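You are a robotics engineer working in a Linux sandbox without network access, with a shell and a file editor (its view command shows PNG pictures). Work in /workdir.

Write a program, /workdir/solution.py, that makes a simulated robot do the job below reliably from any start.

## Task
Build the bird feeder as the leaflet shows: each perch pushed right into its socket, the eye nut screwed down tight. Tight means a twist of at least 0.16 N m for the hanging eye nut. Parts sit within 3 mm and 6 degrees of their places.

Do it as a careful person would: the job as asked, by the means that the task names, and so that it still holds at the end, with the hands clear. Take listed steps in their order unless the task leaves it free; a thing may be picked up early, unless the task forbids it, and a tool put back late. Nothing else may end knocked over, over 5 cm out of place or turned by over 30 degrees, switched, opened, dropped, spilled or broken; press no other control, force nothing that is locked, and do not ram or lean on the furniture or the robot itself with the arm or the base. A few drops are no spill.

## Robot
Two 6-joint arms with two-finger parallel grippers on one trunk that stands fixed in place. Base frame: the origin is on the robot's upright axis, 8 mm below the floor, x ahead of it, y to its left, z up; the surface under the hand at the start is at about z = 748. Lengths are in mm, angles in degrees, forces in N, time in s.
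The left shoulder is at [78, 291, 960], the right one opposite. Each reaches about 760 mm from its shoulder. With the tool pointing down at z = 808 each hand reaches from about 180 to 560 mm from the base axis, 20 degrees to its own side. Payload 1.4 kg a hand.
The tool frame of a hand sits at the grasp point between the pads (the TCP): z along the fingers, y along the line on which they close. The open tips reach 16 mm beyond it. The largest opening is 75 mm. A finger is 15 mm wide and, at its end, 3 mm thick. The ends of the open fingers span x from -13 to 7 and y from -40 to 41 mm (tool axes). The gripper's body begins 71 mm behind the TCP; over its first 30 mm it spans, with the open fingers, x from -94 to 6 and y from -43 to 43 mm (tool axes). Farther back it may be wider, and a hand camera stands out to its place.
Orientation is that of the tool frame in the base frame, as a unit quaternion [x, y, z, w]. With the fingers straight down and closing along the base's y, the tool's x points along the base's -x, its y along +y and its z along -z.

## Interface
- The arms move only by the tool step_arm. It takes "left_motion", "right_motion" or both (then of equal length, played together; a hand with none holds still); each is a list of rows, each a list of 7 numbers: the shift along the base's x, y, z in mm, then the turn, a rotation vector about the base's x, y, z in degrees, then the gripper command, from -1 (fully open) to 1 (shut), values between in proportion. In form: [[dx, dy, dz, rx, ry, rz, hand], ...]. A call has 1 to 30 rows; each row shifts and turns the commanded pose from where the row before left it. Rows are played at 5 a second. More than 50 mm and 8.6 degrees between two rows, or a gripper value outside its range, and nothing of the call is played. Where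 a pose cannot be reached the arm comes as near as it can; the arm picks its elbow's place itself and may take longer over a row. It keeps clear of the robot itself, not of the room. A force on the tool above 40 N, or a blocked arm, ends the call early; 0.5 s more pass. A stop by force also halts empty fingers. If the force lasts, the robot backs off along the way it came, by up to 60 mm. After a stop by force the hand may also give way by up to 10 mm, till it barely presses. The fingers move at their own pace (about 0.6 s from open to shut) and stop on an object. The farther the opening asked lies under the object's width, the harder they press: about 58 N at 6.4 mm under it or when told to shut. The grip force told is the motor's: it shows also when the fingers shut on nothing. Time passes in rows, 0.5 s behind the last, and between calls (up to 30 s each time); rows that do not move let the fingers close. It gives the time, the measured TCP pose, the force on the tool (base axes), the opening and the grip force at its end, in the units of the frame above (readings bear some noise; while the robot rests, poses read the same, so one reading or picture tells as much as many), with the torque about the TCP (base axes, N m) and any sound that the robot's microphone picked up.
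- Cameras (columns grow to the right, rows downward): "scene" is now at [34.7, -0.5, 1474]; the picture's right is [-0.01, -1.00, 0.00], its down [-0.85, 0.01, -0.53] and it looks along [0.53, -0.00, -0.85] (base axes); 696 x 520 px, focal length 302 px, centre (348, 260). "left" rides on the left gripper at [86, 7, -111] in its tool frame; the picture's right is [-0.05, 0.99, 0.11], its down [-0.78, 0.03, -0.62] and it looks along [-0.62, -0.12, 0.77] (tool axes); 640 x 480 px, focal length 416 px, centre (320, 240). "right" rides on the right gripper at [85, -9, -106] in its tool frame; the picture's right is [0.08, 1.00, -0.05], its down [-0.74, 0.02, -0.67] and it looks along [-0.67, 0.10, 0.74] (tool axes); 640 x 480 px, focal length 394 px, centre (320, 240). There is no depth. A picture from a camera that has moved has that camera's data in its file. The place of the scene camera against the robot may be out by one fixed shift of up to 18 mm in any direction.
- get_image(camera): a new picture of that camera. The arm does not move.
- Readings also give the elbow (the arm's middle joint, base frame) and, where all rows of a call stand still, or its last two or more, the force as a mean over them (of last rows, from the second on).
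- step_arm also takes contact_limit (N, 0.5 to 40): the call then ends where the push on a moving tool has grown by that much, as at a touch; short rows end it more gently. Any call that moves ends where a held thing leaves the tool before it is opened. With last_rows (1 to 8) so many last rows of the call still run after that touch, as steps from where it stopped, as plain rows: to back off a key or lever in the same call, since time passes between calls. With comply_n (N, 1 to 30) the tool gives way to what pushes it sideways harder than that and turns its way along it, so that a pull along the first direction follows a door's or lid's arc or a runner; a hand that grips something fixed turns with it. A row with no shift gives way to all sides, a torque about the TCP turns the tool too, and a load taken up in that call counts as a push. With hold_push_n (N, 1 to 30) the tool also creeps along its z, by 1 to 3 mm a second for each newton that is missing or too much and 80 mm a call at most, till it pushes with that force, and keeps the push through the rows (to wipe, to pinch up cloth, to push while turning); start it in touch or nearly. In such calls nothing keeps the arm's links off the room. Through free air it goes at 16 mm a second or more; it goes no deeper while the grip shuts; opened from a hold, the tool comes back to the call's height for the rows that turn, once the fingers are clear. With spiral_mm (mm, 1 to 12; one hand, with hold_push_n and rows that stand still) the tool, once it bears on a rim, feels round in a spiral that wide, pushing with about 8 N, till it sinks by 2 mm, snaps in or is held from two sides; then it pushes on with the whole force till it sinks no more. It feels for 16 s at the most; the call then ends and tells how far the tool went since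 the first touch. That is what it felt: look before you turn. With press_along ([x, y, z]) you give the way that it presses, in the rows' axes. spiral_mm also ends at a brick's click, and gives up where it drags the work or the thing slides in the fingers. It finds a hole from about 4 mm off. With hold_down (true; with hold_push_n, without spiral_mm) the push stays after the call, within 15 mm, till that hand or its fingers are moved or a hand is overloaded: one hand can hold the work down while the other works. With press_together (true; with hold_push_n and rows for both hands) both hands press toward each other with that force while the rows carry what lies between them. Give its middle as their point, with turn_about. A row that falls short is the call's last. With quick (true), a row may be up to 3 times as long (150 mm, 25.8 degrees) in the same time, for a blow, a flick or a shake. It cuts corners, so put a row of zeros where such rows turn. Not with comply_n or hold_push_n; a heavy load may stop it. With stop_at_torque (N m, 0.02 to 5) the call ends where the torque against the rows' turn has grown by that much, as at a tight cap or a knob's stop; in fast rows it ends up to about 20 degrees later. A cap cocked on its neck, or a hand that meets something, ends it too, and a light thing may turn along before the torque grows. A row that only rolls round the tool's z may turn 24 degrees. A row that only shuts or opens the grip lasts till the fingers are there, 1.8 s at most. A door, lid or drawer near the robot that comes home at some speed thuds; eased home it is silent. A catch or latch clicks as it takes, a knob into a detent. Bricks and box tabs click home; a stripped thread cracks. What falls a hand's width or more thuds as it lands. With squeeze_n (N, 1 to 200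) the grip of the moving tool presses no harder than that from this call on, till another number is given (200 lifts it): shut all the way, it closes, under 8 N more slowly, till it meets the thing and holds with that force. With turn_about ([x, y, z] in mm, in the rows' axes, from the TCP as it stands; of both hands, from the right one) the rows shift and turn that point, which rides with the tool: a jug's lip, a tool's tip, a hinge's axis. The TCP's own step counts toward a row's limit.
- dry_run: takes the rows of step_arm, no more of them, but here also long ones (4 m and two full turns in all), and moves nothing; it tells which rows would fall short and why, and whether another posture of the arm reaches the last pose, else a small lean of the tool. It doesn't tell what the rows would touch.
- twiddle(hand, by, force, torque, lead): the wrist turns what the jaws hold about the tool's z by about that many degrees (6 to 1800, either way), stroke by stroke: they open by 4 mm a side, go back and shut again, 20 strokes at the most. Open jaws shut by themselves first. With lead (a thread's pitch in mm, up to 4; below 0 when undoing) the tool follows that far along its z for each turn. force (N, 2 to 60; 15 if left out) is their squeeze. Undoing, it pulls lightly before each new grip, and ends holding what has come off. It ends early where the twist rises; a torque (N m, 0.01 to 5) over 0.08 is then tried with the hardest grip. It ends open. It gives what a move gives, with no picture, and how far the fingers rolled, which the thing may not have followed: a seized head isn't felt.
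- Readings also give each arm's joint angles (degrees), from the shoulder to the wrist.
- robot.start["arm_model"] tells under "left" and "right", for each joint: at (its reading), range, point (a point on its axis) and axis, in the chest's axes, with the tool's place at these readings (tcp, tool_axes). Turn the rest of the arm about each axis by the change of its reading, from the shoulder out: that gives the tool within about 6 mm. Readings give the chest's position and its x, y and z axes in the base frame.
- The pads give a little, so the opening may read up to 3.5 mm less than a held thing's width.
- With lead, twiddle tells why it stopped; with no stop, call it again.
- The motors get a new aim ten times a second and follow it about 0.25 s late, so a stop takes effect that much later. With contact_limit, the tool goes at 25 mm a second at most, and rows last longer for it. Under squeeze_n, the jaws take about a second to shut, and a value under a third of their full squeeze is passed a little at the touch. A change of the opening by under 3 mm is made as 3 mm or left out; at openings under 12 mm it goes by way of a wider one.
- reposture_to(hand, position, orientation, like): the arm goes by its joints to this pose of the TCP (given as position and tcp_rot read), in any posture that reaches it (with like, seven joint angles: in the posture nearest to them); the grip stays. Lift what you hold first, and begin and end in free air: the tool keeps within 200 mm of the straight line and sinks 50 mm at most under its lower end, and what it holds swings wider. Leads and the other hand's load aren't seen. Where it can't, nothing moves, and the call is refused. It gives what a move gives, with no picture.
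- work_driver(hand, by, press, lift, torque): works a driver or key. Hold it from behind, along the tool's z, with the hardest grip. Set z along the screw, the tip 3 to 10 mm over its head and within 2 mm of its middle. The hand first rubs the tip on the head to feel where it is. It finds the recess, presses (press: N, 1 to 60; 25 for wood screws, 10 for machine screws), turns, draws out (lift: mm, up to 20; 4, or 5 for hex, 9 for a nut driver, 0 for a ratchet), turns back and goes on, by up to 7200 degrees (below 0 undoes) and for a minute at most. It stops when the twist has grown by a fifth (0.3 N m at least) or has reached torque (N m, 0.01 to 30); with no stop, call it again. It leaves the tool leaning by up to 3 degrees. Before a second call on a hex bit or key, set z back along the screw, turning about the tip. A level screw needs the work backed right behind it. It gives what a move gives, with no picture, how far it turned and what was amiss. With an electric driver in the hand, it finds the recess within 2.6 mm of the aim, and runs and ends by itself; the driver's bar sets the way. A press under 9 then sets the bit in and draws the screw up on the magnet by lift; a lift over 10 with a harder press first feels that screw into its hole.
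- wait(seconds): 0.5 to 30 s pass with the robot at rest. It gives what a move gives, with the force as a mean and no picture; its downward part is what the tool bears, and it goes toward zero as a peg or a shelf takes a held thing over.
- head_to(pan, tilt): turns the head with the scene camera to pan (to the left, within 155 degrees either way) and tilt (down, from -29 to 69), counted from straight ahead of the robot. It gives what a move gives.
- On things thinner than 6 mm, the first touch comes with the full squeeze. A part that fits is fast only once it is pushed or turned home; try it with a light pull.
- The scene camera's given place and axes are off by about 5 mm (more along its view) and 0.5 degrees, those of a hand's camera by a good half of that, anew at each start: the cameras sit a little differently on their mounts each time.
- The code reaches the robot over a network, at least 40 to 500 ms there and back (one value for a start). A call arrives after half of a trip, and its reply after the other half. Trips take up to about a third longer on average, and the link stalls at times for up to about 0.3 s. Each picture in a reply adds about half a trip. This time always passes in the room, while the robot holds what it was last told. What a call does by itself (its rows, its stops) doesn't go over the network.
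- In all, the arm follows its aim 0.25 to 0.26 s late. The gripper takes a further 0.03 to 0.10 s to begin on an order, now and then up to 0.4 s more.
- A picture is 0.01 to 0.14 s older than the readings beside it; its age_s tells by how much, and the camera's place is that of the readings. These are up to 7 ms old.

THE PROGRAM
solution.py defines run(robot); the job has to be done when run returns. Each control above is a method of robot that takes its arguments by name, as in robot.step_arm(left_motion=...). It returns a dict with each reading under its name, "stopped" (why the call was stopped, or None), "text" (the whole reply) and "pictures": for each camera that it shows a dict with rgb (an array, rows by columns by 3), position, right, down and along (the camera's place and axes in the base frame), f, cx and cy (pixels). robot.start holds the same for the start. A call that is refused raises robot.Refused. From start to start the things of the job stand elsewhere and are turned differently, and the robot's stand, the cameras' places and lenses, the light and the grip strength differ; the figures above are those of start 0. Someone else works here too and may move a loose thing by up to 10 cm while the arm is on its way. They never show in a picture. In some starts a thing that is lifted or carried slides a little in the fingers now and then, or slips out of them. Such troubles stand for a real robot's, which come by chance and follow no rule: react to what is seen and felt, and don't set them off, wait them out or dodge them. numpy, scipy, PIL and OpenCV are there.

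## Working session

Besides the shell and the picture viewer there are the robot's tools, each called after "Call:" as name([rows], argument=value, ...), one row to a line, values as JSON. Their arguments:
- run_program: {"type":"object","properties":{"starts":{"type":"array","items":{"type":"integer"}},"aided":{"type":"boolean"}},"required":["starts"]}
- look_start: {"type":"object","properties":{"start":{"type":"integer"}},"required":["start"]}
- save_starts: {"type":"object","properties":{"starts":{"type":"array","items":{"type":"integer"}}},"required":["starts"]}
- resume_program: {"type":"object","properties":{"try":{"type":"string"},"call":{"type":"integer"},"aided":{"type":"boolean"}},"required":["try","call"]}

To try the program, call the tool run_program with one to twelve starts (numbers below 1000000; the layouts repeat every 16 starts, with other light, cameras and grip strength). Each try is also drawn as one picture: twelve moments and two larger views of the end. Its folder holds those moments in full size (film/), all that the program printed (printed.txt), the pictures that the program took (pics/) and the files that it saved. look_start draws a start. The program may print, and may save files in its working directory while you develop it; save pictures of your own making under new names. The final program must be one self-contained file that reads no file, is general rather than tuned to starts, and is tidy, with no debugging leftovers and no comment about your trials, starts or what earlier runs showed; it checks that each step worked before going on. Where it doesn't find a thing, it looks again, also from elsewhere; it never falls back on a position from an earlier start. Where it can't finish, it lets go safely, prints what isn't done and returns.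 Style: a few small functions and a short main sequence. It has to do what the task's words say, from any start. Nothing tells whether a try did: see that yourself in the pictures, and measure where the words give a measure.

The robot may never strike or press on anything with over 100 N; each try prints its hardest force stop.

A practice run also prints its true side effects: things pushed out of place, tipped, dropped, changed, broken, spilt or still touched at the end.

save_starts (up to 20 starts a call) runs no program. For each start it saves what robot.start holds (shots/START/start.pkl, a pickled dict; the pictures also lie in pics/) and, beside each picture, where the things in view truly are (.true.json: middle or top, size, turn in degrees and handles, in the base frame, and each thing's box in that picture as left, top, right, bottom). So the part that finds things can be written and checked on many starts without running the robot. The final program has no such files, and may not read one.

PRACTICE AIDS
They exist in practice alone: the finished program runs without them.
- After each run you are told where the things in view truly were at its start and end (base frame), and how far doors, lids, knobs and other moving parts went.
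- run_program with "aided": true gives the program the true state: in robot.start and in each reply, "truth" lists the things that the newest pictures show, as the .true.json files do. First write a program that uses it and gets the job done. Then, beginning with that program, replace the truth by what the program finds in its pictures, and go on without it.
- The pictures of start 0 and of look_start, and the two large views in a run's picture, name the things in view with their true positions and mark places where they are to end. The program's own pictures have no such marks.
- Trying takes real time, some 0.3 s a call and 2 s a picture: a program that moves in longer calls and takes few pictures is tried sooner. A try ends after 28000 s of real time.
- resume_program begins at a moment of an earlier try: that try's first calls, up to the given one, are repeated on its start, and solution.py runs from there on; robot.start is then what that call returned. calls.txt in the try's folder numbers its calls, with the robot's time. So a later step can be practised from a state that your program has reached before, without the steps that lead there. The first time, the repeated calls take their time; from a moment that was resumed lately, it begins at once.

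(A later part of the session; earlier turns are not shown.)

```bash
cd /workdir && cp tmp/exp_full.py exp.py && cat exp.py && cat solution.py && wc -l src/*.py && cat src/d_arm.py src/g_motion.py
```

```text
def experiment(robot):
    w=World(robot)
    for name,step,*a in STEPS:
        note('STEP',name); insist(w,step,*a); dev.checkpoint(w,name.replace(' ','_'))
    for arm in w.arms: hover(w,arm)
    for arm in w.arms+[None]: w.view(arm)
    note('DONE'); print('DONE')
import os; os.environ.setdefault("OMP_NUM_THREADS","1"); os.environ.setdefault("OPENBLAS_NUM_THREADS","1")
import sys; sys.dont_write_bytecode=True; sys.path.insert(0,'/workdir/tools')
def run(robot):
    import dev; S=dev.load(); ns=S.__dict__; ns['dev']=dev
    exec(compile(open('/workdir/exp.py').read(),'/workdir/exp.py','exec'),ns)
    try: ns['experiment'](dev.rig(S,robot))
    except Exception:
        import traceback; S.note(traceback.format_exc()); print(traceback.format_exc().splitlines()[-1])
   114 src/a_geometry.py
   143 src/b_shapes.py
   101 src/c_belief.py
   164 src/d_arm.py
   218 src/e_vision.py
    94 src/f_world.py
   280 src/g_motion.py
   322 src/h_handling.py
    91 src/i_stack.py
   231 src/j_perch.py
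    93 src/k_nut.py
   188 src/l_detect.py
    62 src/m_survey.py
    69 src/z_main.py
  2170 total
# ---------------------------------------------------------------- the arms

JOINT_AXES = np.array([Z, Y, Y, Y, X, Z])
JOINT_SHIFTS = np.array([(0, 0, 0), (20, 0, 0), (0, 0, 264), (-60, 0, 245), (0, 0, 74), (0, 0, 0)])
JOINT_LIMITS = np.array([(-140, -85, 18, -88, -88, -118), (140, 118, 170, 88, 88, 118)])
WRIST_TO_TCP = pose((44, 0, 166.4))
MASSES = [(1, (0, 0, 132), 1.3), (2, (-30, 0, 122), 1.0), (3, (0, 0, 37), 0.4), (5, (4, 0, 66), 1.0)]
BACKLASH = np.array([0.12, 0, 0, 0, 0.06, 0.02])
JOINT_PLAY = (0.06, 0.05, 0.06, 0.1, 0.1, 0.1)
STIFFNESS = np.array([80, 80, 80, 10, 10, 10]) * RAD * 1000
WIDE_OPEN, TCP_ERROR = 75, 6


def link_frames(shoulder, joints):
    """The frames of the six links and of the tool."""
    frames = [shoulder]
    for i in range(6):
        frames.append(frames[-1] @ pose(JOINT_SHIFTS[i], np.multiply.outer(joints[..., i], JOINT_AXES[i])))
    return frames[1:] + [frames[-1] @ WRIST_TO_TCP]


def joint_angles(shoulder, tools):
    """Joint angles for tool poses, and by how many mm each pose lies inside the arm's reach."""
    wrist = inv(shoulder) @ tools @ inv(WRIST_TO_TCP)
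    pan = azimuth(origin(wrist))
    planar = spin(Z, -pan) @ wrist
    euler = Rotation.from_matrix(planar[..., :3, :3].reshape(-1, 3, 3)).as_euler("YXZ", degrees=True)
    pitch, yaw, roll = (angle.reshape(np.shape(pan)) for angle in euler.T)
    out = planar[..., 0, 3] - 20 - 74 * np.sin(pitch * RAD)
    up = planar[..., 2, 3] - 74 * np.cos(pitch * RAD)
    upper, fore, span = 264, np.hypot(60, 245), np.hypot(out, up)
    bend = np.arccos(np.clip((span ** 2 - upper ** 2 - fore ** 2) / (2 * upper * fore), -1, 1))
    lift = (np.arctan2(out, up) - np.arctan2(fore * np.sin(bend), upper + fore * np.cos(bend))) / RAD
    elbow = (bend + np.arctan2(60, 245)) / RAD
    return np.stack([pan, lift, elbow, wrap(pitch - lift - elbow), yaw, roll], -1), upper + fore - span


def gravity_torques(joints):
    frames = link_frames(np.eye(4), joints)
    torques = np.zeros(np.shape(joints))
    for link, centre, mass in MASSES:
        for i in range(1, min(link, 4) + 1):
            lever = apply(frames[link], np.array(centre)) - origin(frames[i])
            torques[..., i] += (np.cross(lever, -0.0098 * mass * Z) * (frames[i][..., :3, :3] @ JOINT_AXES[i])).sum(-1)
    return torques


def levers(frames, point):
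    """How fast each joint moves the point, in mm a radian."""
    return np.stack([np.cross(frame[..., :3, :3] @ axis, point - origin(frame))
                     for frame, axis in zip(frames, JOINT_AXES)], -2)


def yielding(joints, force):
    """By how much the joints' commands must lead for the tool to exert this force."""
    frames = link_frames(np.eye(4), joints)
    return (levers(frames, origin(frames[-1])) * force[..., None, :]).sum(-1) / STIFFNESS


class Lag(Belief):
    """Learns how far the soft joints stay behind their commands, from weight and from friction."""
    LOCAL = np.array([0.03, 0.1, 0.1, 0.2, 0.1, 0.06])
    SCATTER = np.array([0.3, 0.4, 0.6, 0.7, 0.5, 0.5])

    def __init__(self):
        super().__init__(25)
        self.local = self.add(self.LOCAL)
        self.add([0, 0.04, 0.03, 0.2, 0.2, 0] + [0.06] * 6 + [0, 0.015, 0, 0, 0, 0])
        self.mean[12:24] = [0.22, 0.2, 0.2, 0.35, 0.35, 0.3] + [0, 0.06, 0.04, 0, 0, 0]
        self.weight = self.add([0])

    def carry(self, weight):
        self.fade(self.weight, [0.2 * weight], 0)
        self.mean[self.weight] = weight

    def slopes(self, joints, sides):
        torques = gravity_torques(joints)
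        terms = np.broadcast_arrays(1, torques, sides, sides * abs(torques))
        return np.concatenate([term[..., None] * np.eye(6) for term in terms] + [yielding(joints, Z)[..., None]], -1)

    def predict(self, joints, sides):
        """The lag at these angles for joints that slide upward (side 1) or downward (-1)."""
        return self.slopes(joints, sides) @ self.mean

    def learn(self, joints, sides, lag, noise):
        self.observe(self.slopes(joints, sides), (lag - self.predict(joints, sides)).clip(-1, 1), noise * self.SCATTER)


def camera_pose(picture):
    axes = Rotation.from_matrix(np.transpose([picture[key] for key in ("right", "down", "along")]))
    return pose(picture["position"], axes.as_rotvec() / RAD)


class Arm:
    """One arm: what it reads, what it was told, and where its links truly are."""
    kind = "hand"

    def __init__(self, belief, name, start):
        self.belief, self.name, self.load, self.posture = belief, name, None, None
        self.mount = pose((60, 300 if name == "left" else -300, 960))
        self.shoulder = Frame(belief, None, self.mount, (25, 25, 25, 0.5, 0.9, 0.3))
        self.offsets = belief.add((0.5, 0.7, 0.7, 2.5, 2.5, 2.5))
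        self.sag = belief.add((0, 0.03, 0.03, 0.25, 0.3, 0))
        belief.mean[self.sag] = (0, 0.05, 0.03, 0.3, 0.5, 0)
        self.play = belief.add(JOINT_PLAY)
        self.aim = self.reading(start)
        self.joints, self.slack, self.lag = joint_angles(self.mount, self.aim)[0], np.zeros(6), Lag()
        self.command, self.force, self.grip, self.opening = self.joints, np.zeros(3), WIDE_OPEN, WIDE_OPEN
        self.camera_mount = inv(self.aim) @ camera_pose(start["pictures"][name])
        self.camera = Frame(belief, self, self.pose() @ self.camera_mount, (2.5, 2.5, 3.5, 0.3, 0.3, 0.3))
        belief.tighten((inv(adjoint(self.pose())) @ self.jacobian())[:3], np.eye(3) / TCP_ERROR ** 2)

    def reading(self, reply):
        return quaternion_pose(reply[self.name + "_position"], reply[self.name + "_tcp_rot"])

    def follow(self, tool):
        """Takes in a new reading of the tool's pose."""
        joints = joint_angles(self.mount, tool)[0]
        self.slack = np.clip(self.slack - (joints - self.joints), -BACKLASH, BACKLASH)
        self.belief.fade(self.play, JOINT_PLAY, np.exp(-norm(joints - self.joints) / 25))
        self.lag.fade(self.lag.local, Lag.LOCAL, np.exp(-norm(joints - self.joints) / 150))
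        self.joints = joints

    def errors(self, joints):
        mean = self.belief.mean
        return mean[self.offsets] + mean[self.sag] * gravity_torques(joints) + mean[self.play] + self.slack

    def links(self, joints):
        return link_frames(self.shoulder.pose(), joints + self.errors(joints))

    def pose(self):
        return self.links(self.joints)[-1]

    shape = pose

    def jacobian(self):
        result = self.shoulder.jacobian()
        twists = np.array([adjoint(link)[:, 3:] @ axis for link, axis in zip(self.links(self.joints), JOINT_AXES)]).T
        result[:, self.offsets] = result[:, self.play] = twists
        result[:, self.sag] = twists * gravity_torques(self.joints)
        return result

    def solve(self, tools):
        """The readings at which the tool truly has these poses, and the room to the arm's limits."""
        (joints, reach), (bare, bare_reach) = (joint_angles(shoulder, tools) for shoulder in (self.shoulder.pose(), self.mount))
        joints = joints - self.errors(joints - self.errors(joints))
        rooms = [np.minimum(angles - JOINT_LIMITS[0], JOINT_LIMITS[1] - angles).min(-1) for angles in (joints, bare)]
        return joints, np.min([rooms[0], reach, rooms[1] + 2, bare_reach], 0)

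    def twist(self, reply):
        """The torque on the tool about the upright. The robot reckons it with the joints as read, not as they are."""
        read, true = (np.c_[levers(links, origin(links[-1])) / 1000, [link[:3, :3] @ axis for link, axis in zip(links, JOINT_AXES)]]
                      for links in (link_frames(self.mount, self.joints), self.links(self.joints)))
        return np.linalg.solve(true, read @ np.r_[reply[self.name + "_contact_force"], reply[self.name + "_torque"]])[5]

    def pieces(self, joints, opening):
        """The convex pieces of arm and hand with their frames; the four finger pieces come first."""
        links = self.links(joints)
        tool = links[-1]
        jaws = [tool @ np.diag([1, side, 1, 1]) @ slide(Y, opening / 2) for side in (1, -1)]
        return ([(hull, jaw) for hull in FINGER for jaw in jaws] + [(hull, tool) for hull in PALM + [BOOM]]
                + [(LENS, tool @ self.camera_mount), (WRIST, links[3]), (FOREARM, links[2]), (UPPER_ARM, links[1])])


# ---------------------------------------------------------------- moving

def obstacles(world, arm, ignore=()):
    """Points on everything that an arm has to keep clear of."""
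    other = world.other(arm)
    clouds = [part.cloud() for part in world.parts if part is not arm.load and part not in ignore]
    if other not in ignore:
        clouds += [apply(frame, hull.cloud) for hull, frame in other.pieces(other.joints, other.opening)]
    return np.vstack(clouds + [world.fixtures])


def clearance(world, arm, joints, points, opening=None, loaded=True):
    """The least distance of an arm from the points and the table, for each row of joint angles."""
    pieces = arm.pieces(joints, arm.opening if opening is None else opening)
    if arm.load and loaded:
        pieces.append((LOADS[arm.load.kind], pieces[4][1] @ arm.load.local()))
    gaps = [np.minimum(hull.distance(frames, points), apply(frames, hull.corners)[..., 2].min(1) - world.level)
            for hull, frames in pieces]
    outward = (spin(Z, -joints[:, 0]) @ link_frames(np.eye(4), joints)[4])[:, 0, 3]
    return np.min(gaps + [outward - 70], 0)


def joint_line(start, goal, step=2.5):
    return np.linspace(start, goal, int(abs((goal - start) * (1, 1, 1, 0.6, 0.5, 0.4)).max() / step) + 2)


def find_path(world, arm, goal, margin=25):
    """Joint waypoints to the goal that keep a margin, as far as both ends allow it."""
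    points, ends = obstacles(world, arm), np.array([arm.joints, goal])
    tight = np.minimum(clearance(world, arm, ends, points) - 3, margin)

    def free(start, end):
        line = joint_line(start, end)
        needed = np.minimum((tight + 0.8 * abs(line[:, None] - ends).max(2)).min(1), margin)
        return (clearance(world, arm, line, points) >= needed).all()

    if free(*ends):
        return [arm.joints, goal]
    trees = [[[end]] for end in ends]
    for attempt in range(400):
        near, far = trees[attempt % 2], trees[1 - attempt % 2]
        route = near[world.rng.integers(len(near))] if attempt > 20 else near[0]
        lean = np.array([0, -12, 0, 0, 0, 0]) + 0.2 * (far[0][0] - route[-1])
        step = world.rng.uniform(0.3, 1.2) * (lean + world.rng.normal(size=6) * (10, 12, 15, 15, 12, 12))
        via = np.clip(route[-1] + step, *JOINT_LIMITS)
        if free(route[-1], via):
            near.append(route + [via])
            for rest in sorted(far, key=lambda rest: norm(rest[-1] - via))[:2]:
                if free(via, rest[-1]):
                    path = near[-1] + rest[::-1]
                    for i in range(len(path) - 2, 0, -1):
                        if free(path[i - 1], path[i + 1]):
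                            del path[i]
                    return path[::-1] if attempt % 2 else path
    return None


def rows_to(arm, commands):
    """step_arm rows through joint commands, and the aim they end at. They are rounded as the robot rounds them."""
    rows, aim = [], arm.aim
    for goal in link_frames(arm.mount, commands)[-1]:
        step = difference(goal, aim)
        rows.append(np.r_[step[:3].round(1), step[3:].round(2), 1 - 2 * arm.grip / WIDE_OPEN].tolist())
        aim = nudged(aim, np.array(rows[-1][:6]))
    return rows, aim


def compose(commands, forces):
    """Rows and final aim for each arm that goes through joint commands while its force goes over to a given one."""
    lines, counts = {}, 1
    for arm, joints in commands.items():
        joints = np.vstack([arm.command, joints])
        pushes = np.linspace(arm.force, forces.get(arm, arm.force), len(joints))
        lines[arm] = np.clip(joints + yielding(joints, pushes), *JOINT_LIMITS)
        aims = link_frames(arm.mount, lines[arm])[-1]
        lengths = norm(difference(aims[1:], aims[:-1]).reshape(-1, 2, 3), axis=2)
        counts = np.maximum(counts, (lengths / (46, 8.1)).max(1).astype(int) + 1)
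    return {arm: rows_to(arm, subdivided(line, counts)) for arm, line in lines.items()}


def play(world, commands, forces={}, **options):
    """Plays rows of joint commands, for one arm or for both."""
    motions = {}
    for arm, (rows, aim) in compose(commands, forces).items():
        motions[arm.name + "_motion"] = rows
        arm.aim, arm.command, arm.force = aim, commands[arm][-1], forces.get(arm, arm.force) * np.ones(3)
    for first in range(0, len(rows), 30):
        reply = world.call("step_arm", **{key: rows[first:first + 30] for key, rows in motions.items()}, **options)
        if reply["stopped"] or "out of reach" in reply["text"]:
            note("STOPPED", reply["stopped"], [line for line in reply["text"].splitlines() if "out of reach" in line])
            for arm in world.arms:
                take_aim(world, arm)
            reason = reply["stopped"] or "out of reach"
            raise (Slip if "left the tool" in reason else Trouble)(f"a move ended early ({reason})")
    return reply


def take_aim(world, arm):
    """Makes the arm's aim known again after a stop: it is set to where the arm is."""
    here = link_frames(arm.mount, arm.joints)[-1]
    position, turn = origin(here).round(1), Rotation.from_matrix(here[:3, :3]).as_quat().round(3)
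    arm.aim, arm.command, arm.force = quaternion_pose(position, turn), arm.joints, np.zeros(3)
    with suppress(world.robot.Refused):
        world.call("reposture_to", hand=arm.name, position=position.tolist(), orientation=turn.tolist(), like=arm.posture)


def bear(world, forces, rows=5, shaken=None):
    """Lets arms push, from where they are, with these forces, or with as much of them as the robot allows."""
    commands = {arm: np.linspace(arm.command, arm.joints + arm.lag.predict(arm.joints, 0), rows + 1)[1:] for arm in forces}
    if shaken:
        commands[shaken] += tremor(rows)
    while max(norm(force) for force in forces.values()) > 2.5:
        trial = world.robot.dry_run(**{arm.name + "_motion": plan[0] for arm, plan in compose(commands, forces).items()})
        if "short by" not in trial["text"]:
            break
        note("DRY", trial["text"][:60])
        forces = {arm: 0.8 * force for arm, force in forces.items()}
    play(world, commands, forces)


def set_jaws(world, arm, opening, **options):
    arm.grip = opening
    play(world, {arm: np.tile(arm.command, (2, 1))}, **options)


def paced(arm, line, pace, turn):
    """Thins a dense line of joint angles out to rows of at most that shift and turn, which start and end gently."""
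    tools = link_frames(arm.mount, line)[-1]
    steps = difference(tools[1:], tools[:-1])
    progress = np.r_[0, np.cumsum(np.maximum(norm(steps[:, :3], axis=1) / pace, norm(steps[:, 3:], axis=1) / turn))]
    count = int(progress[-1] + 2)
    speeds = np.minimum(np.minimum(np.arange(count), np.arange(count)[::-1]) + 1, 2)
    where = np.cumsum(speeds) / speeds.sum() * progress[-1]
    return np.transpose([np.interp(where, progress, angles) for angles in line.T])


def led(arm, legs):
    """Commands that lead the joints along legs of rows, ahead of them by their lag, and the last leg's sides."""
    starts = [arm.joints] + [leg[-1] for leg in legs]
    sides = [np.clip((leg[-1] - start) / 0.15, -1, 1) for leg, start in zip(legs, starts)]
    return np.vstack([leg + arm.lag.predict(leg, side) for leg, side in zip(legs, sides)]), sides[-1]


def move_freely(world, arm, commands, sides, noise):
    """Plays commands that should touch nothing, and learns from where the joints come to rest."""
    play(world, {arm: commands})
    miss = difference(*link_frames(arm.mount, np.array([arm.command - arm.lag.predict(arm.joints, sides), arm.joints]))[-1])
    if norm(miss[:3]) > 18 or norm(miss[3:]) > 4:
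        note("LAG", miss)
        take_aim(world, arm)
        raise Trouble(f"the {arm.name} arm is held back")
    arm.lag.learn(arm.joints, sides, arm.command - arm.joints, noise)


def travel(world, arm, goal, polite=True):
    """Goes through free air to these joint angles. If polite, an idle arm that is in the way is parked first."""
    path = find_path(world, arm, goal)
    if not path and polite and world.other(arm).grip:
        hover(world, world.other(arm), polite=False)
        path = find_path(world, arm, goal)
    path = path or find_path(world, arm, goal, 12)
    if not path:
        raise Trouble(f"there is no free way for the {arm.name} arm")
    move_freely(world, arm, *led(arm, [paced(arm, joint_line(*leg), 40, 7.5) for leg in zip(path, path[1:])]), 1)


def straight(arm, tool, pace):
    """Legs of rows that take the tool straight to a true pose, at a pace in mm a row."""
    way = difference(tool, arm.pose())
    shares = np.linspace(0, 1, int(norm(way * (1, 1, 1, 3, 3, 3)) / 30) + 2)[1:, None]
    line = arm.solve(nudged(np.array([arm.pose()] * len(shares)), shares * way))[0]
    rows = paced(arm, np.vstack([arm.joints, line]), pace, 6)
    return np.array_split(rows, min(len(shares), len(rows)))


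def glide(world, arm, tool, pace=12):
    """Goes straight to a tool pose, to within a few millimetres."""
    return play(world, {arm: led(arm, straight(arm, tool, pace))[0]})


def tremor(count):
    """Offsets for so many rows that shake the joints loose from their friction, fading toward the end."""
    sizes = np.minimum(1.05 + 0.16 * np.arange(count), 2.5) * (-1) ** np.arange(count)
    return np.outer(np.r_[0, sizes[1:]][::-1], (0.25, 0.6, -0.45, 0.4, 0.4, 0.3))


def settle(world, arm, tool, tolerance=2, tries=3):
    """Goes straight and exactly to a tool pose, and tells by how much it is still off."""
    if arm.solve(tool)[1] < -2:
        raise Trouble(f"a place is out of the {arm.name} arm's reach")
    for _ in range(tries):
        line = straight(arm, tool, 8)
        goal = line[-1][-1]
        if norm(origin(tool) - origin(arm.pose())) > 10:
            approach, rest = led(arm, line)[0], np.tile(goal, (11, 1))
        else:
            approach, rest = np.zeros((0, 6)), np.vstack([np.linspace(arm.joints, goal, 5)] + [goal] * 9)
        move_freely(world, arm, np.vstack([approach, rest + arm.lag.predict(goal, 0) + tremor(len(rest))]), 0, 0.28)
        error = norm(origin(tool) - origin(arm.pose()))
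        note("settle", difference(tool, arm.pose()))
        if error < tolerance:
            break
    return error


def stir(world, arm, way, radius):
    """Shakes the tool round in a spiral across the way that it presses, so that its load finds a hole."""
    phase = np.linspace(0, 1, 30)
    offsets = spin(way, 900 * phase)[:, :3, :3] @ unit(np.cross(way, X + Z)) * radius * np.sin(np.pi * phase)[:, None]
    play(world, {arm: arm.command + arm.solve(pose(offsets) @ arm.pose())[0] - arm.joints + tremor(30)})


def hover(world, arm, outward=95, radius=220, polite=True):
    """Takes a hand above everything on the table; by default off to its side, where it hides nothing."""
    heading = outward if arm.name == "left" else -outward
    tool = arm.mount @ spin(Z, heading) @ pose((radius, 0, 105)) @ aimed(0, 20)
    travel(world, arm, joint_angles(arm.mount, tool)[0], polite)


SIGHT = 24


def viewpoints(world, arm, target, distances, elevations, points, margin=25):
    """Free joint angles from which the hand's camera sees the target, with their headings and elevations."""
    heading, distance, elevation = grid(np.arange(-130, 131, 10), distances, elevations)
    sight = spin(Y, -SIGHT)[:3, 2]
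    tools = pose(target) @ aimed(heading, 90 - SIGHT - elevation) @ slide(sight, -distance) @ pose(-origin(arm.camera_mount))
    joints, room = arm.solve(tools)
    keep = room > 9
    if keep.any():
        keep[keep] = clearance(world, arm, joints[keep], points, WIDE_OPEN) > margin
    return joints[keep], heading[keep], distance[keep], elevation[keep]


def body_cloud(arm, tools):
    """Points on the arm for each of the tool poses."""
    pieces = arm.pieces(arm.solve(np.array(tools))[0], WIDE_OPEN)
    return thinned(np.vstack([apply(frames, hull.cloud).reshape(-1, 3) for hull, frames in pieces]), 20)


def ease(world, arm, stages, points, opening, loaded=False):
    """How roomy each candidate is through all its stages (tool poses): above zero it can be done."""
    joints, room = zip(*(arm.solve(tools) for tools in stages))
    score = np.minimum(np.min(room, 0) - 3, 12)
    for stage in joints:
        good = score > 0
        if good.any():
            score[good] = np.minimum(score[good], clearance(world, arm, stage[good], points, opening, loaded))
    return score + 0.02 * np.minimum(np.min(room, 0), 40) * (score > 0)


def in_sight(eyes, target, points):
    """Which of the eyes see the target past all the points."""
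    ranges = np.arange(45, 185, 5)
    gaps = cKDTree(points).query(target + unit(eyes - target)[:, None] * ranges[:, None], distance_upper_bound=20)[0]
    return (gaps > 3 + 0.08 * ranges).all(1)


def stand_by(world, arm, target, bearing, keep_out=np.zeros((0, 3))):
    """Takes an arm to where its camera sees the target across the bearing, and clear of the keep_out points."""
    points = np.vstack([obstacles(world, arm), keep_out])
    joints, heading, distance, elevation = viewpoints(world, arm, target, (190, 240, 300, 390), (5, 20, 35, 55), points)
    if len(joints):
        eyes = origin(arm.links(joints)[-1] @ arm.camera_mount)
        across = norm(np.cross(unit(eyes - target), spin(Z, bearing)[:3, 0]), axis=1)
        clear = in_sight(eyes, target, np.vstack([obstacles(world, arm, [world.other(arm)]), keep_out]))
        scores = across ** 2 / distance * (1 - abs(elevation - 15) / 80) * (0.1 + clear)
        for i in np.argsort(-scores)[:3]:
            if find_path(world, arm, joints[i]):
                note("stand by", heading[i], distance[i], elevation[i], scores[i] * 200)
                return travel(world, arm, joints[i])
    hover(world, arm)


def make_way(world, arm, keep_out):
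    """Parks an arm if it is near the keep_out points."""
    if min(hull.distance(frames, keep_out) for hull, frames in arm.pieces(arm.joints[None], arm.opening)) < 40:
        hover(world, arm)
```

```bash
cd /workdir && cat src/f_world.py src/h_handling.py src/z_main.py
```

```text
# ---------------------------------------------------------------- the robot in its room

KIT = ["base", "roof", "ring", "ring", "lid", "cone", "tube", "tube"] + ["perch"] * 4 + ["nut"]


class World:
    """The robot's controls together with all that is known about the room."""

    def __init__(self, robot):
        self.robot, self.belief, self.rng = robot, Belief(), np.random.default_rng(0)
        self.growth = self.belief.add([0])[0]
        self.table = Frame(self.belief, None, slide(Z, 745), (0, 0, 7, 0, 0, 0))
        self.arms = [Arm(self.belief, name, robot.start) for name in ("left", "right")]
        neck = Frame(self.belief, None, np.eye(4), (9, 9, 9, 0, 0, 0))
        self.head = Frame(self.belief, neck, camera_pose(robot.start["pictures"]["scene"]), (5, 5, 8, 0.6, 0.6, 0.6))
        self.parts, self.stack, self.retries = [], [], 0
        self.missing = [Part(self, kind, np.eye(4), np.zeros(6)) for kind in KIT]
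        self.fixtures, self.rest, self.grain, self.line = PLATFORM, None, None, 90
        self.area = ConvexHull(box((420, 620), (-300, 300))).equations
        for arm in self.arms:
            fit(View(self, robot.start["pictures"][arm.name], arm.camera), arm)
        self.belief.fade([self.growth], [0.04], 0)

    @property
    def scale(self):
        return 1 + self.belief.mean[self.growth]

    @property
    def level(self):
        return origin(self.table.pose())[2]

    def other(self, arm):
        return self.arms[arm is self.arms[0]]

    def loose(self, *kinds):
        """The parts, of any kind or of these, that lie on the table."""
        return [part for part in self.parts
                if part.parent is self.table and part not in self.stack and part.kind in (kinds or SHAPES)]

    def lose(self, part):
        self.parts.remove(part)
        self.missing.append(part)

    def call(self, control, **arguments):
        reply = getattr(self.robot, control)(**arguments)
        for arm in self.arms:
            arm.follow(arm.reading(reply))
            arm.opening, arm.posture = max(reply[arm.name + "_grip_width"], 0), reply[arm.name + "_joint angles"]
        return reply

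    def view(self, arm=None):
        """A new picture from a hand's camera, or from the head's."""
        name = arm.name if arm else "scene"
        picture = self.robot.get_image(camera=name)["pictures"][name]
        if arm:
            arm.follow(camera_pose(picture) @ inv(arm.camera_mount))
        else:
            self.head.nominal = camera_pose(picture)
        return View(self, picture, arm.camera if arm else self.head)


def look(world, arm, parts=None):
    """Fits the parts, by default all, to a new picture and tells for each whether it was found."""
    return fit_all(world.view(arm), parts or world.parts)


def seek(views, parts, unsettle, doubts):
    """Fits parts to pictures, more widely as long as they fit badly, and tells how well they fit."""
    belief, trials = views[0].world.belief, []
    before = belief.state()
    for doubt in doubts:
        belief.restore(before)
        unsettle(doubt)
        share = np.mean([share for view in views for share in fit_all(view, parts).values() if share is not None] or [0])
        trials.append((share - 0.12 - 0.03 * len(trials) if trials else max(share, 0.5), share, belief.state()))
        if trials[-1][0] > 0.7:
            break
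    _, share, state = max(trials, key=lambda trial: trial[0])
    belief.restore(state)
    note("seek", parts[0].kind, np.array([trial[1] for trial in trials]), "WIDE" * int(share != trials[0][1]))
    return share


def seek_stack(world, views, doubts=(0, 4, 12)):
    """Finds the feeder again, which may have been nudged, and tells how well it fits."""

    def unsettle(doubt):
        world.stack[0].scatter(doubt)
        world.stack[0].loosen((0, 0, 0, 0, 0, doubt * (len(world.stack) > 2)))
        for arm in world.arms:
            world.belief.cov[arm.play, arm.play] += np.square(min(doubt, 6) * np.array(JOINT_PLAY))

    return seek(views, world.stack, unsettle, doubts)

# ---------------------------------------------------------------- taking and placing parts

# How a part is held: the fingertips' height, how much higher they may be at full stretch, how deep they reach past
# its axis, its width, the jaws' opening around it, its weight, and how far the fingers lean while it is built in.
Hold = namedtuple("Hold", "height headroom depth width opening weight pitches", defaults=[(46, 52, 55, 58, 61, 64)])
HOLDS = {
    "base": Hold(35, 0, 11, 6, 30, 0, (58, 61, 64)),
    "cone": Hold(20.5, 8, 11, 15, 35, 0.3),
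    "ring": Hold(32, 8, 15, 58, 75, 1.6),
    "tube": Hold(28, 11, 15, 58, 75, 0.45),
    "lid": Hold(13.5, 3.5, 10, 18, 38, 0.5),
    "roof": Hold(23, 5, 11, 23, 43, 0.8),
    "nut": Hold(3.5, 0, 8, 20, 62, 0.6, (60, 68, 76)),
    "perch": Hold(0, 0, 6.5, 8, 19, 0.05, (16, 24, 32, 40)),
}
# The turns of a part that make no difference to its place.
TURNS = {kind: spin(Z, np.arange(0, 360, 10)) for kind in SHAPES} | {
    "ring": spin(Z, (0, 180)), "perch": (spin(X, np.arange(0, 360, 15))[:, None] @ spin(Z, (0, 180))).reshape(-1, 4, 4)}
# The height, tilt and roll with which parts can rest on the table.
STANCES = {"nut": [(13.9, 106, 0)], "perch": [(4, 0, 0)], "cone": [(0, 0, 0), (20.1, 112, 0)],
           "tube": [(0, 0, 0), (28.9, 90, 0)], "ring": [(0, 0, 0), (28.8, 90, -22), (28.8, 90, 22)]}
IN_HAND = np.array([1.3, 1.3, 1.3, 2.5, 2.5, 2.5])


def backed(tools, length):
    return tools @ slide(Z, -length)


def raised(tools, height):
    return slide(Z, height) @ tools


def poised(kind, tools):
    """The tool poses from which the last stretch to these grips begins."""
    if kind != "perch":
        return backed(tools, 22)
    return pose(14 * unit(Z - tools[..., 2:3, 1] * tools[..., :3, 1])) @ tools


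def carrying(arm, place):
    """The tool pose at which the arm's load is at this place."""
    return place @ inv(arm.load.local())


def crossing(heading, pitch, height, depth):
    """Tool poses whose fingers cross a part's z axis at this height and end so deep behind it."""
    return slide(Z, height) @ aimed(heading, pitch) @ slide(Z, depth - 16)


def upright_grips(heading, pitch, height, depth):
    """Like crossing, for the height of the fingers' lowest corner."""
    return crossing(heading, pitch, height + depth * np.cos(pitch * RAD) + 5.5 * abs(np.sin(pitch * RAD)), depth)


def building_grips(world, kind):
    """Tool poses in a part's frame: a row for each of its turns, a column for each style of grip."""
    height, depth = HOLDS[kind].height * world.scale, HOLDS[kind].depth
    offset, pitch = grid({"ring": np.arange(-90, 90, 10), "perch": (-15, -10, -4, 4)}.get(kind, [0]), HOLDS[kind].pitches)
    if kind == "perch":
        return TURNS[kind][:, None] @ slide(X, offset) @ crossing(0, pitch, height, depth)
    return TURNS[kind][:, None] @ (crossing if kind == "nut" else upright_grips)(offset, pitch, height, depth)


def carrying_grips(world, part, stretched):
    """Tool poses in the frame of a part that is only to be shifted; stretched ones are less sure but reach farther."""
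    if part.kind == "nut":
        heading, pitch = grid((-15, 0, 15, 75, 105, 165, 180, 195, 255, 285) if stretched else (90, 270), (0, 20, 35, 45, 50))
        middle = slide(Y, (-22 + 14 * abs(np.sin(heading * RAD))) * world.scale)
        return inv(stances(world, "nut")[0]) @ middle @ upright_grips(heading, pitch, 1, 8)
    if part.kind == "perch":
        return crossing(*grid((0, 180), (0, 20, 40)), 0, 7)
    hold, pitches = HOLDS[part.kind], (-112, -90, -55, -40, 40, 52, 62, 90, 112) if tipped(part) else (0, 20, 40, 52, 58, 63, 67)
    height, depth = (hold.height + hold.headroom, 6) if stretched else (hold.height, hold.depth)
    return upright_grips(*grid(np.arange(0, 360, 10), pitches), height * world.scale, depth)


def stances(world, kind):
    """The poses in which a part can rest on the table at its origin: the usual one, then those after a fall."""
    heights, tilts, rolls = np.transpose(STANCES.get(kind, [(0, 0, 0)]))
    return slide(Z, heights * world.scale) @ spin(X, tilts) @ spin(Z, rolls)


def tipped(part):
    return part.pose()[2, 2] < 0.7


def scenery(world, *ignore):
    """Points on everything but the arms and the ignored parts."""
    return np.vstack([part.cloud() for part in world.parts if part not in ignore] + [world.fixtures])


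def taking_ease(world, arm, part, place, grips):
    tools = place @ grips
    stages = [tools, poised(part.kind, tools), backed(tools, 70), raised(tools, 45)]
    return ease(world, arm, stages, scenery(world, part), HOLDS[part.kind].opening)


def placing_poses(stages, grips):
    """The tool poses that take a part through its stages and then leave it."""
    return [stage @ grips for stage in stages] + [backed(stages[-1] @ grips, 70)]


def wanted_grips(world, arm, kind, stages, points):
    """The grips with which an arm can take a part through these stages, and how easily."""
    grips = building_grips(world, kind)
    worth = ease(world, arm, placing_poses(stages, grips.reshape(-1, 4, 4)), points, HOLDS[kind].opening)
    worth = worth.reshape(len(grips), -1).max(0)
    return grips[:, worth > 0].reshape(-1, 4, 4), np.tile(worth[worth > 0], len(grips))


def best_turn(world, arm, stages, grip, points):
    """The turn of the load with which it goes through its stages most easily."""
    turns = TURNS[arm.load.kind]
    return turns[ease(world, arm, placing_poses(stages, turns @ grip), points, HOLDS[arm.load.kind].opening).argmax()]


def best_grip(world, part, place, wanted):
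    """Score, arm and grip for taking a part from a place. wanted gives each arm's grips and their worth."""
    best = 0, None, None
    for arm, (grips, worth) in wanted.items():
        if len(grips):
            if part.kind == "perch" and origin(place)[2] < world.level + 9:
                grips = backed(grips, 5.6 / np.maximum(-(place @ grips)[:, 2, 2], 0.6))
            taking = taking_ease(world, arm, part, place, grips)
            score = np.minimum(taking, worth) + 0.1 * (taking + worth) * (np.minimum(taking, worth) > 0)
            score *= world.rng.uniform(1 - 0.15 * world.retries, 1, len(score))
            if score.max() > best[0]:
                best = score.max(), arm, grips[score.argmax()]
    return best


def free_places(world, part, count):
    """Some poses in which the part could lie on the table, well away from everything else."""
    spots = box(np.arange(240, 700, 10), np.arange(-500, 501, 10), [0])
    radius = np.ptp(CLOUDS[part.kind], axis=0).max() / 2
    gaps = cKDTree(scenery(world, part)[:, :2]).query(spots[:, :2])[0] - radius
    spots = spots[(gaps > 22) & (((spots + Z) @ world.area.T).max(1) < -radius / 2)]
    if not len(spots):
        return []
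    places = world.table.pose() @ pose(world.rng.choice(spots, count), np.outer(world.rng.uniform(0, 360, count), Z))
    return places @ world.rng.choice(stances(world, part.kind)[:None if tipped(part) else 1], count)


def clasp(world, arm, part, grip, squeeze):
    """Shuts the jaws on a part; grip is the tool's pose in the part's frame."""
    arm.grip, loose = HOLDS[part.kind].opening, part in world.loose()
    travel(world, arm, arm.solve(backed(part.pose() @ grip, 70))[0])
    if loose and part.kind == "perch":
        part.lay(part.pose(), 2)
    elif loose:
        part.scatter(2, 4)
    view = world.view(arm)
    if (fit_all(view, world.parts)[part] or 0) < 0.55 and loose:
        world.lose(part)
        detect(view, part, 1.8)
        raise Trouble(f"the {part.kind} is not where it was")
    settle(world, arm, poised(part.kind, part.pose() @ grip), 3)
    look(world, arm, [part])
    reached = settle(world, arm, part.pose() @ grip) < 4.5
    if reached:
        on_table = apply(arm.pose(), FINGER[0].corners)[:, 2].min() < world.level + 3
        if on_table:
            bear(world, {arm: -2 * Z}, 2)
        set_jaws(world, arm, 0, squeeze_n=squeeze)
        if on_table:
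            bear(world, {arm: 0}, 2)
    note("grip", part.kind, arm.opening, difference(part.pose() @ grip, arm.pose()))
    if not reached or arm.opening < HOLDS[part.kind].width * world.scale - 4:
        let_go(world, arm, part.kind)
        if loose or reached and part not in world.stack:
            world.lose(part)
        raise Trouble(f"the jaws missed the {part.kind}")


def let_go(world, arm, kind):
    arm.lag.carry(0)
    bear(world, {arm: 0}, 3)
    set_jaws(world, arm, HOLDS[kind].opening)
    glide(world, arm, backed(arm.pose(), 70))


def grasp(world, arm, part, grip):
    """Takes hold of a part in order to move it."""
    tool = part.pose() @ grip
    make_way(world, world.other(arm), body_cloud(arm, [tool, backed(tool, 70), raised(tool, 45)]))
    clasp(world, arm, part, grip, 40 if part.kind == "perch" else 25)
    part.put(arm, part.pose(), IN_HAND)
    arm.load = part
    arm.lag.carry(HOLDS[part.kind].weight)
    centre_load(arm)


def lift(world, arm):
    """Draws the load out of a socket, up off the rod, or just clear of the table."""
    offset = origin(arm.load.pose()) - world.stack[0].point(0, 0, ROD_TOP + 25)
    if arm.load.kind == "perch" and norm(offset[:2]) < 95 and origin(arm.load.pose())[2] > world.level + 12:
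        glide(world, arm, slide(unit(offset * (1, 1, 0)), 100 - norm(offset[:2])) @ arm.pose(), 4)
    if offset[2] < 0:
        glide(world, arm, raised(arm.pose(), -offset[2] if norm(offset[:2]) < 25 else 45))


def centre_load(arm):
    """Tells the belief that the jaws keep the axis of their load in the plane midway between them."""
    local, axis = arm.load.local(), X if arm.load.kind == "perch" else Z
    points = np.outer(origin(inv(local)) @ axis + np.array([-30, 30]), axis)
    jacobian = np.zeros((2, len(arm.belief.mean)))
    jacobian[:, arm.load.index] = np.c_[[local[1, :3]] * 2, np.cross(points, local[1, :3]) * RAD]
    arm.belief.observe(jacobian, -apply(local, points)[:, 1], (1, 1))


def release(world, arm, place, parent=None, spread=None):
    """Lets go of the load, which is then at about this place, on another part or on the table."""
    part, arm.load = arm.load, None
    if parent:
        part.put(parent, place, spread)
    else:
        part.lay(place, 3)
    let_go(world, arm, part.kind)


def set_down(world, arm, place):
    """Puts the load down at a place on the table."""
    make_way(world, world.other(arm), body_cloud(arm, [carrying(arm, place), backed(carrying(arm, place), 70)]))
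    travel(world, arm, arm.solve(carrying(arm, raised(place, 45)))[0])
    look(world, arm)
    glide(world, arm, carrying(arm, raised(place, -2)), 5)
    release(world, arm, place)
    look(world, arm)


def relay(world, part, rating):
    """Carries a part to the place on the table that rating likes best."""
    for stretched in (False, True):
        grips = carrying_grips(world, part, stretched)
        scores = {arm: taking_ease(world, arm, part, part.pose(), grips) for arm in world.arms}
        if np.max(list(scores.values())) > 0:
            break
    takers = {arm: (grips[score > 0], score[score > 0]) for arm, score in scores.items()}
    plans = []
    for place in free_places(world, part, 400):
        score, arm, grip = best_grip(world, part, place, takers)
        if score > 0:
            plans.append((min(score + 5, rating(place)) * (1 + 2 * (place[2, 2] > 0.7)), arm, grip, place))
        if sum(plan[0] > 2 for plan in plans) > 8:
            break
    score, arm, grip, place = max(plans, key=lambda plan: plan[0], default=[0] * 4)
    if score <= 0:
        raise Trouble(f"there is no way to shift the {part.kind}")
    note("RELAY", part.kind, score, arm.name, origin(place), azimuth(place[:3, 0]), len(plans))
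    grasp(world, arm, part, grip)
    lift(world, arm)
    set_down(world, arm, place)


def fetch(world, part, wanted):
    """Gets a part into a hand by one of the wanted grips, by way of another place if need be."""
    for _ in range(3):
        score, arm, grip = best_grip(world, part, part.pose(), wanted)
        if score > 0:
            note("FETCH", part.kind, score, arm.name, azimuth((part.pose() @ grip)[:3, 2]), np.arccos(-grip[2, 2]) / RAD)
            grasp(world, arm, part, grip)
            lift(world, arm)
            return arm, grip
        relay(world, part, lambda place: best_grip(world, part, place, wanted)[0])
    raise Trouble(f"the {part.kind} cannot be taken the right way")


def watch(world, arm):
    """Looks with both hands at the feeder, and at the load, which may have slid."""

    def unsettle(doubt):
        arm.load.loosen(doubt * IN_HAND)
        centre_load(arm)

    views = [world.view(eye) for eye in (arm, world.other(arm))]
    if not seek_stack(world, views):
        raise Trouble("the feeder is not where it was")
    if arm.load.kind == "perch":
        seek(views[::-1], [arm.load], unsettle, (0.3, 2, 5) if len(views[1].edges(arm.load)) > 60 else [0.3])
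    else:
        seek(views, [arm.load], unsettle, (0.3, 2, 5))
    note("watch", world.belief.mean[arm.load.index])


def line_up(world, arm, place, lead, way, tolerance):
    """Brings the load to 5 mm short of place(), until its lead point is seen to lie on the line along way."""
    for attempt in range(6):
        settle(world, arm, carrying(arm, slide(way, -5) @ place()), 1.3)
        watch(world, arm)
        miss = apply(place(), lead) - apply(arm.load.pose(), lead)
        note("line up", miss)
        if norm(np.cross(miss, way)) < tolerance * (1 + attempt / 4):
            break


def enter(world, arm, place, lead, way, tolerance):
    """Feels the load, lead point first, into an opening that it meets at place() on its way."""

    def depth():
        return (apply(arm.load.pose(), lead) - apply(place(), lead)) @ way

    for attempt in range(5):
        line_up(world, arm, place, lead, way, tolerance)
        settle(world, arm, carrying(arm, slide(way, 2.5) @ place()), tries=1)
        note("thrust", depth())
        bear(world, {arm: 2 * way}, 3)
        for radius in (2, 4):
            note("pressed", depth())
            if depth() < 4:
                stir(world, arm, way, radius)
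        bear(world, {arm: 0}, 2)
        note("entered", depth(), apply(arm.load.pose(), lead) - apply(place(), lead))
        if depth() > 3.3:
            watch(world, arm)
            if depth() > 2.5 and norm(np.cross(apply(arm.load.pose(), lead) - apply(place(), lead), way)) < 5:
                return
        glide(world, arm, slide(way, -6 - depth()) @ arm.pose(), 4)
        world.stack[0].scatter(0.5)
        watch(world, arm)
    raise Trouble(f"the {arm.load.kind} does not go in")


# ---------------------------------------------------------------- the job

def put_aside(world, arm):
    """Puts the load down at a free place."""
    part, grips = arm.load, {arm: (inv(arm.load.local())[None], 12)}
    set_down(world, arm, max(free_places(world, part, 150), key=lambda place: best_grip(world, part, raised(place, 4), grips)[0]))


def free_hands(world):
    """Takes both hands off the feeder. A load that has slipped out is missing, or else has fallen down the rod."""
    bear(world, {arm: 0 for arm in world.arms})
    for arm in sorted(world.arms, key=lambda arm: not arm.load):
        part, arm.lag = arm.load, Lag()
        if part in world.stack:
            release(world, arm, pose(np.r_[origin(part.pose())[:2], world.level]))
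        elif part and arm.opening > 3:
            lift(world, arm)
        elif part:
            arm.load, seat = None, on_rod(world, SEATS[len(world.stack)])
            if norm((origin(part.pose()) - origin(seat))[:2]) > 25 or part.kind == "perch":
                world.lose(part)
            part.put(world.stack[0], pose(origin(seat), azimuth(part.pose()[:3, 0]) * Z), ON_ROD)
        if not arm.load and not arm.grip:
            set_jaws(world, arm, min(arm.opening + 30, WIDE_OPEN))
            glide(world, arm, backed(arm.pose(), 70))


def recover(world):
    """Finds again whatever has gone astray, and empties both hands."""
    free_hands(world)
    survey(world, False)
    for arm in world.arms:
        if arm.load:
            put_aside(world, arm)


def insist(world, step, *arguments):
    """Does one step of the job, and starts it afresh after a mishap."""
    for world.retries in range(6):
        try:
            if world.retries:
                recover(world)
            return step(world, *arguments)
        except Trouble as trouble:
            note("TROUBLE", trouble)
            last = trouble
    raise last


STEPS = [
    ("finding the parts", survey, True),
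    ("mapping the table", map_room),
    ("making room round the base", choose_line),
    ("cone", stack, "cone"),
    ("lower ring", stack, "ring"),
    ("first perch", fit_perch, 0),
    ("second perch", fit_perch, 1),
    ("lower tube", stack, "tube"),
    ("upper ring", stack, "ring"),
    ("third perch", fit_perch, 2),
    ("fourth perch", fit_perch, 3),
    ("lining up the perches", true_up),
    ("upper tube", stack, "tube"),
    ("lid", stack, "lid"),
    ("roof", stack, "roof"),
    ("eye nut", stack, "nut"),
    ("tightening the nut", screw_down),
    *[(f"checking perch {socket + 1}", check_perch, socket) for socket in range(4)],
]
```

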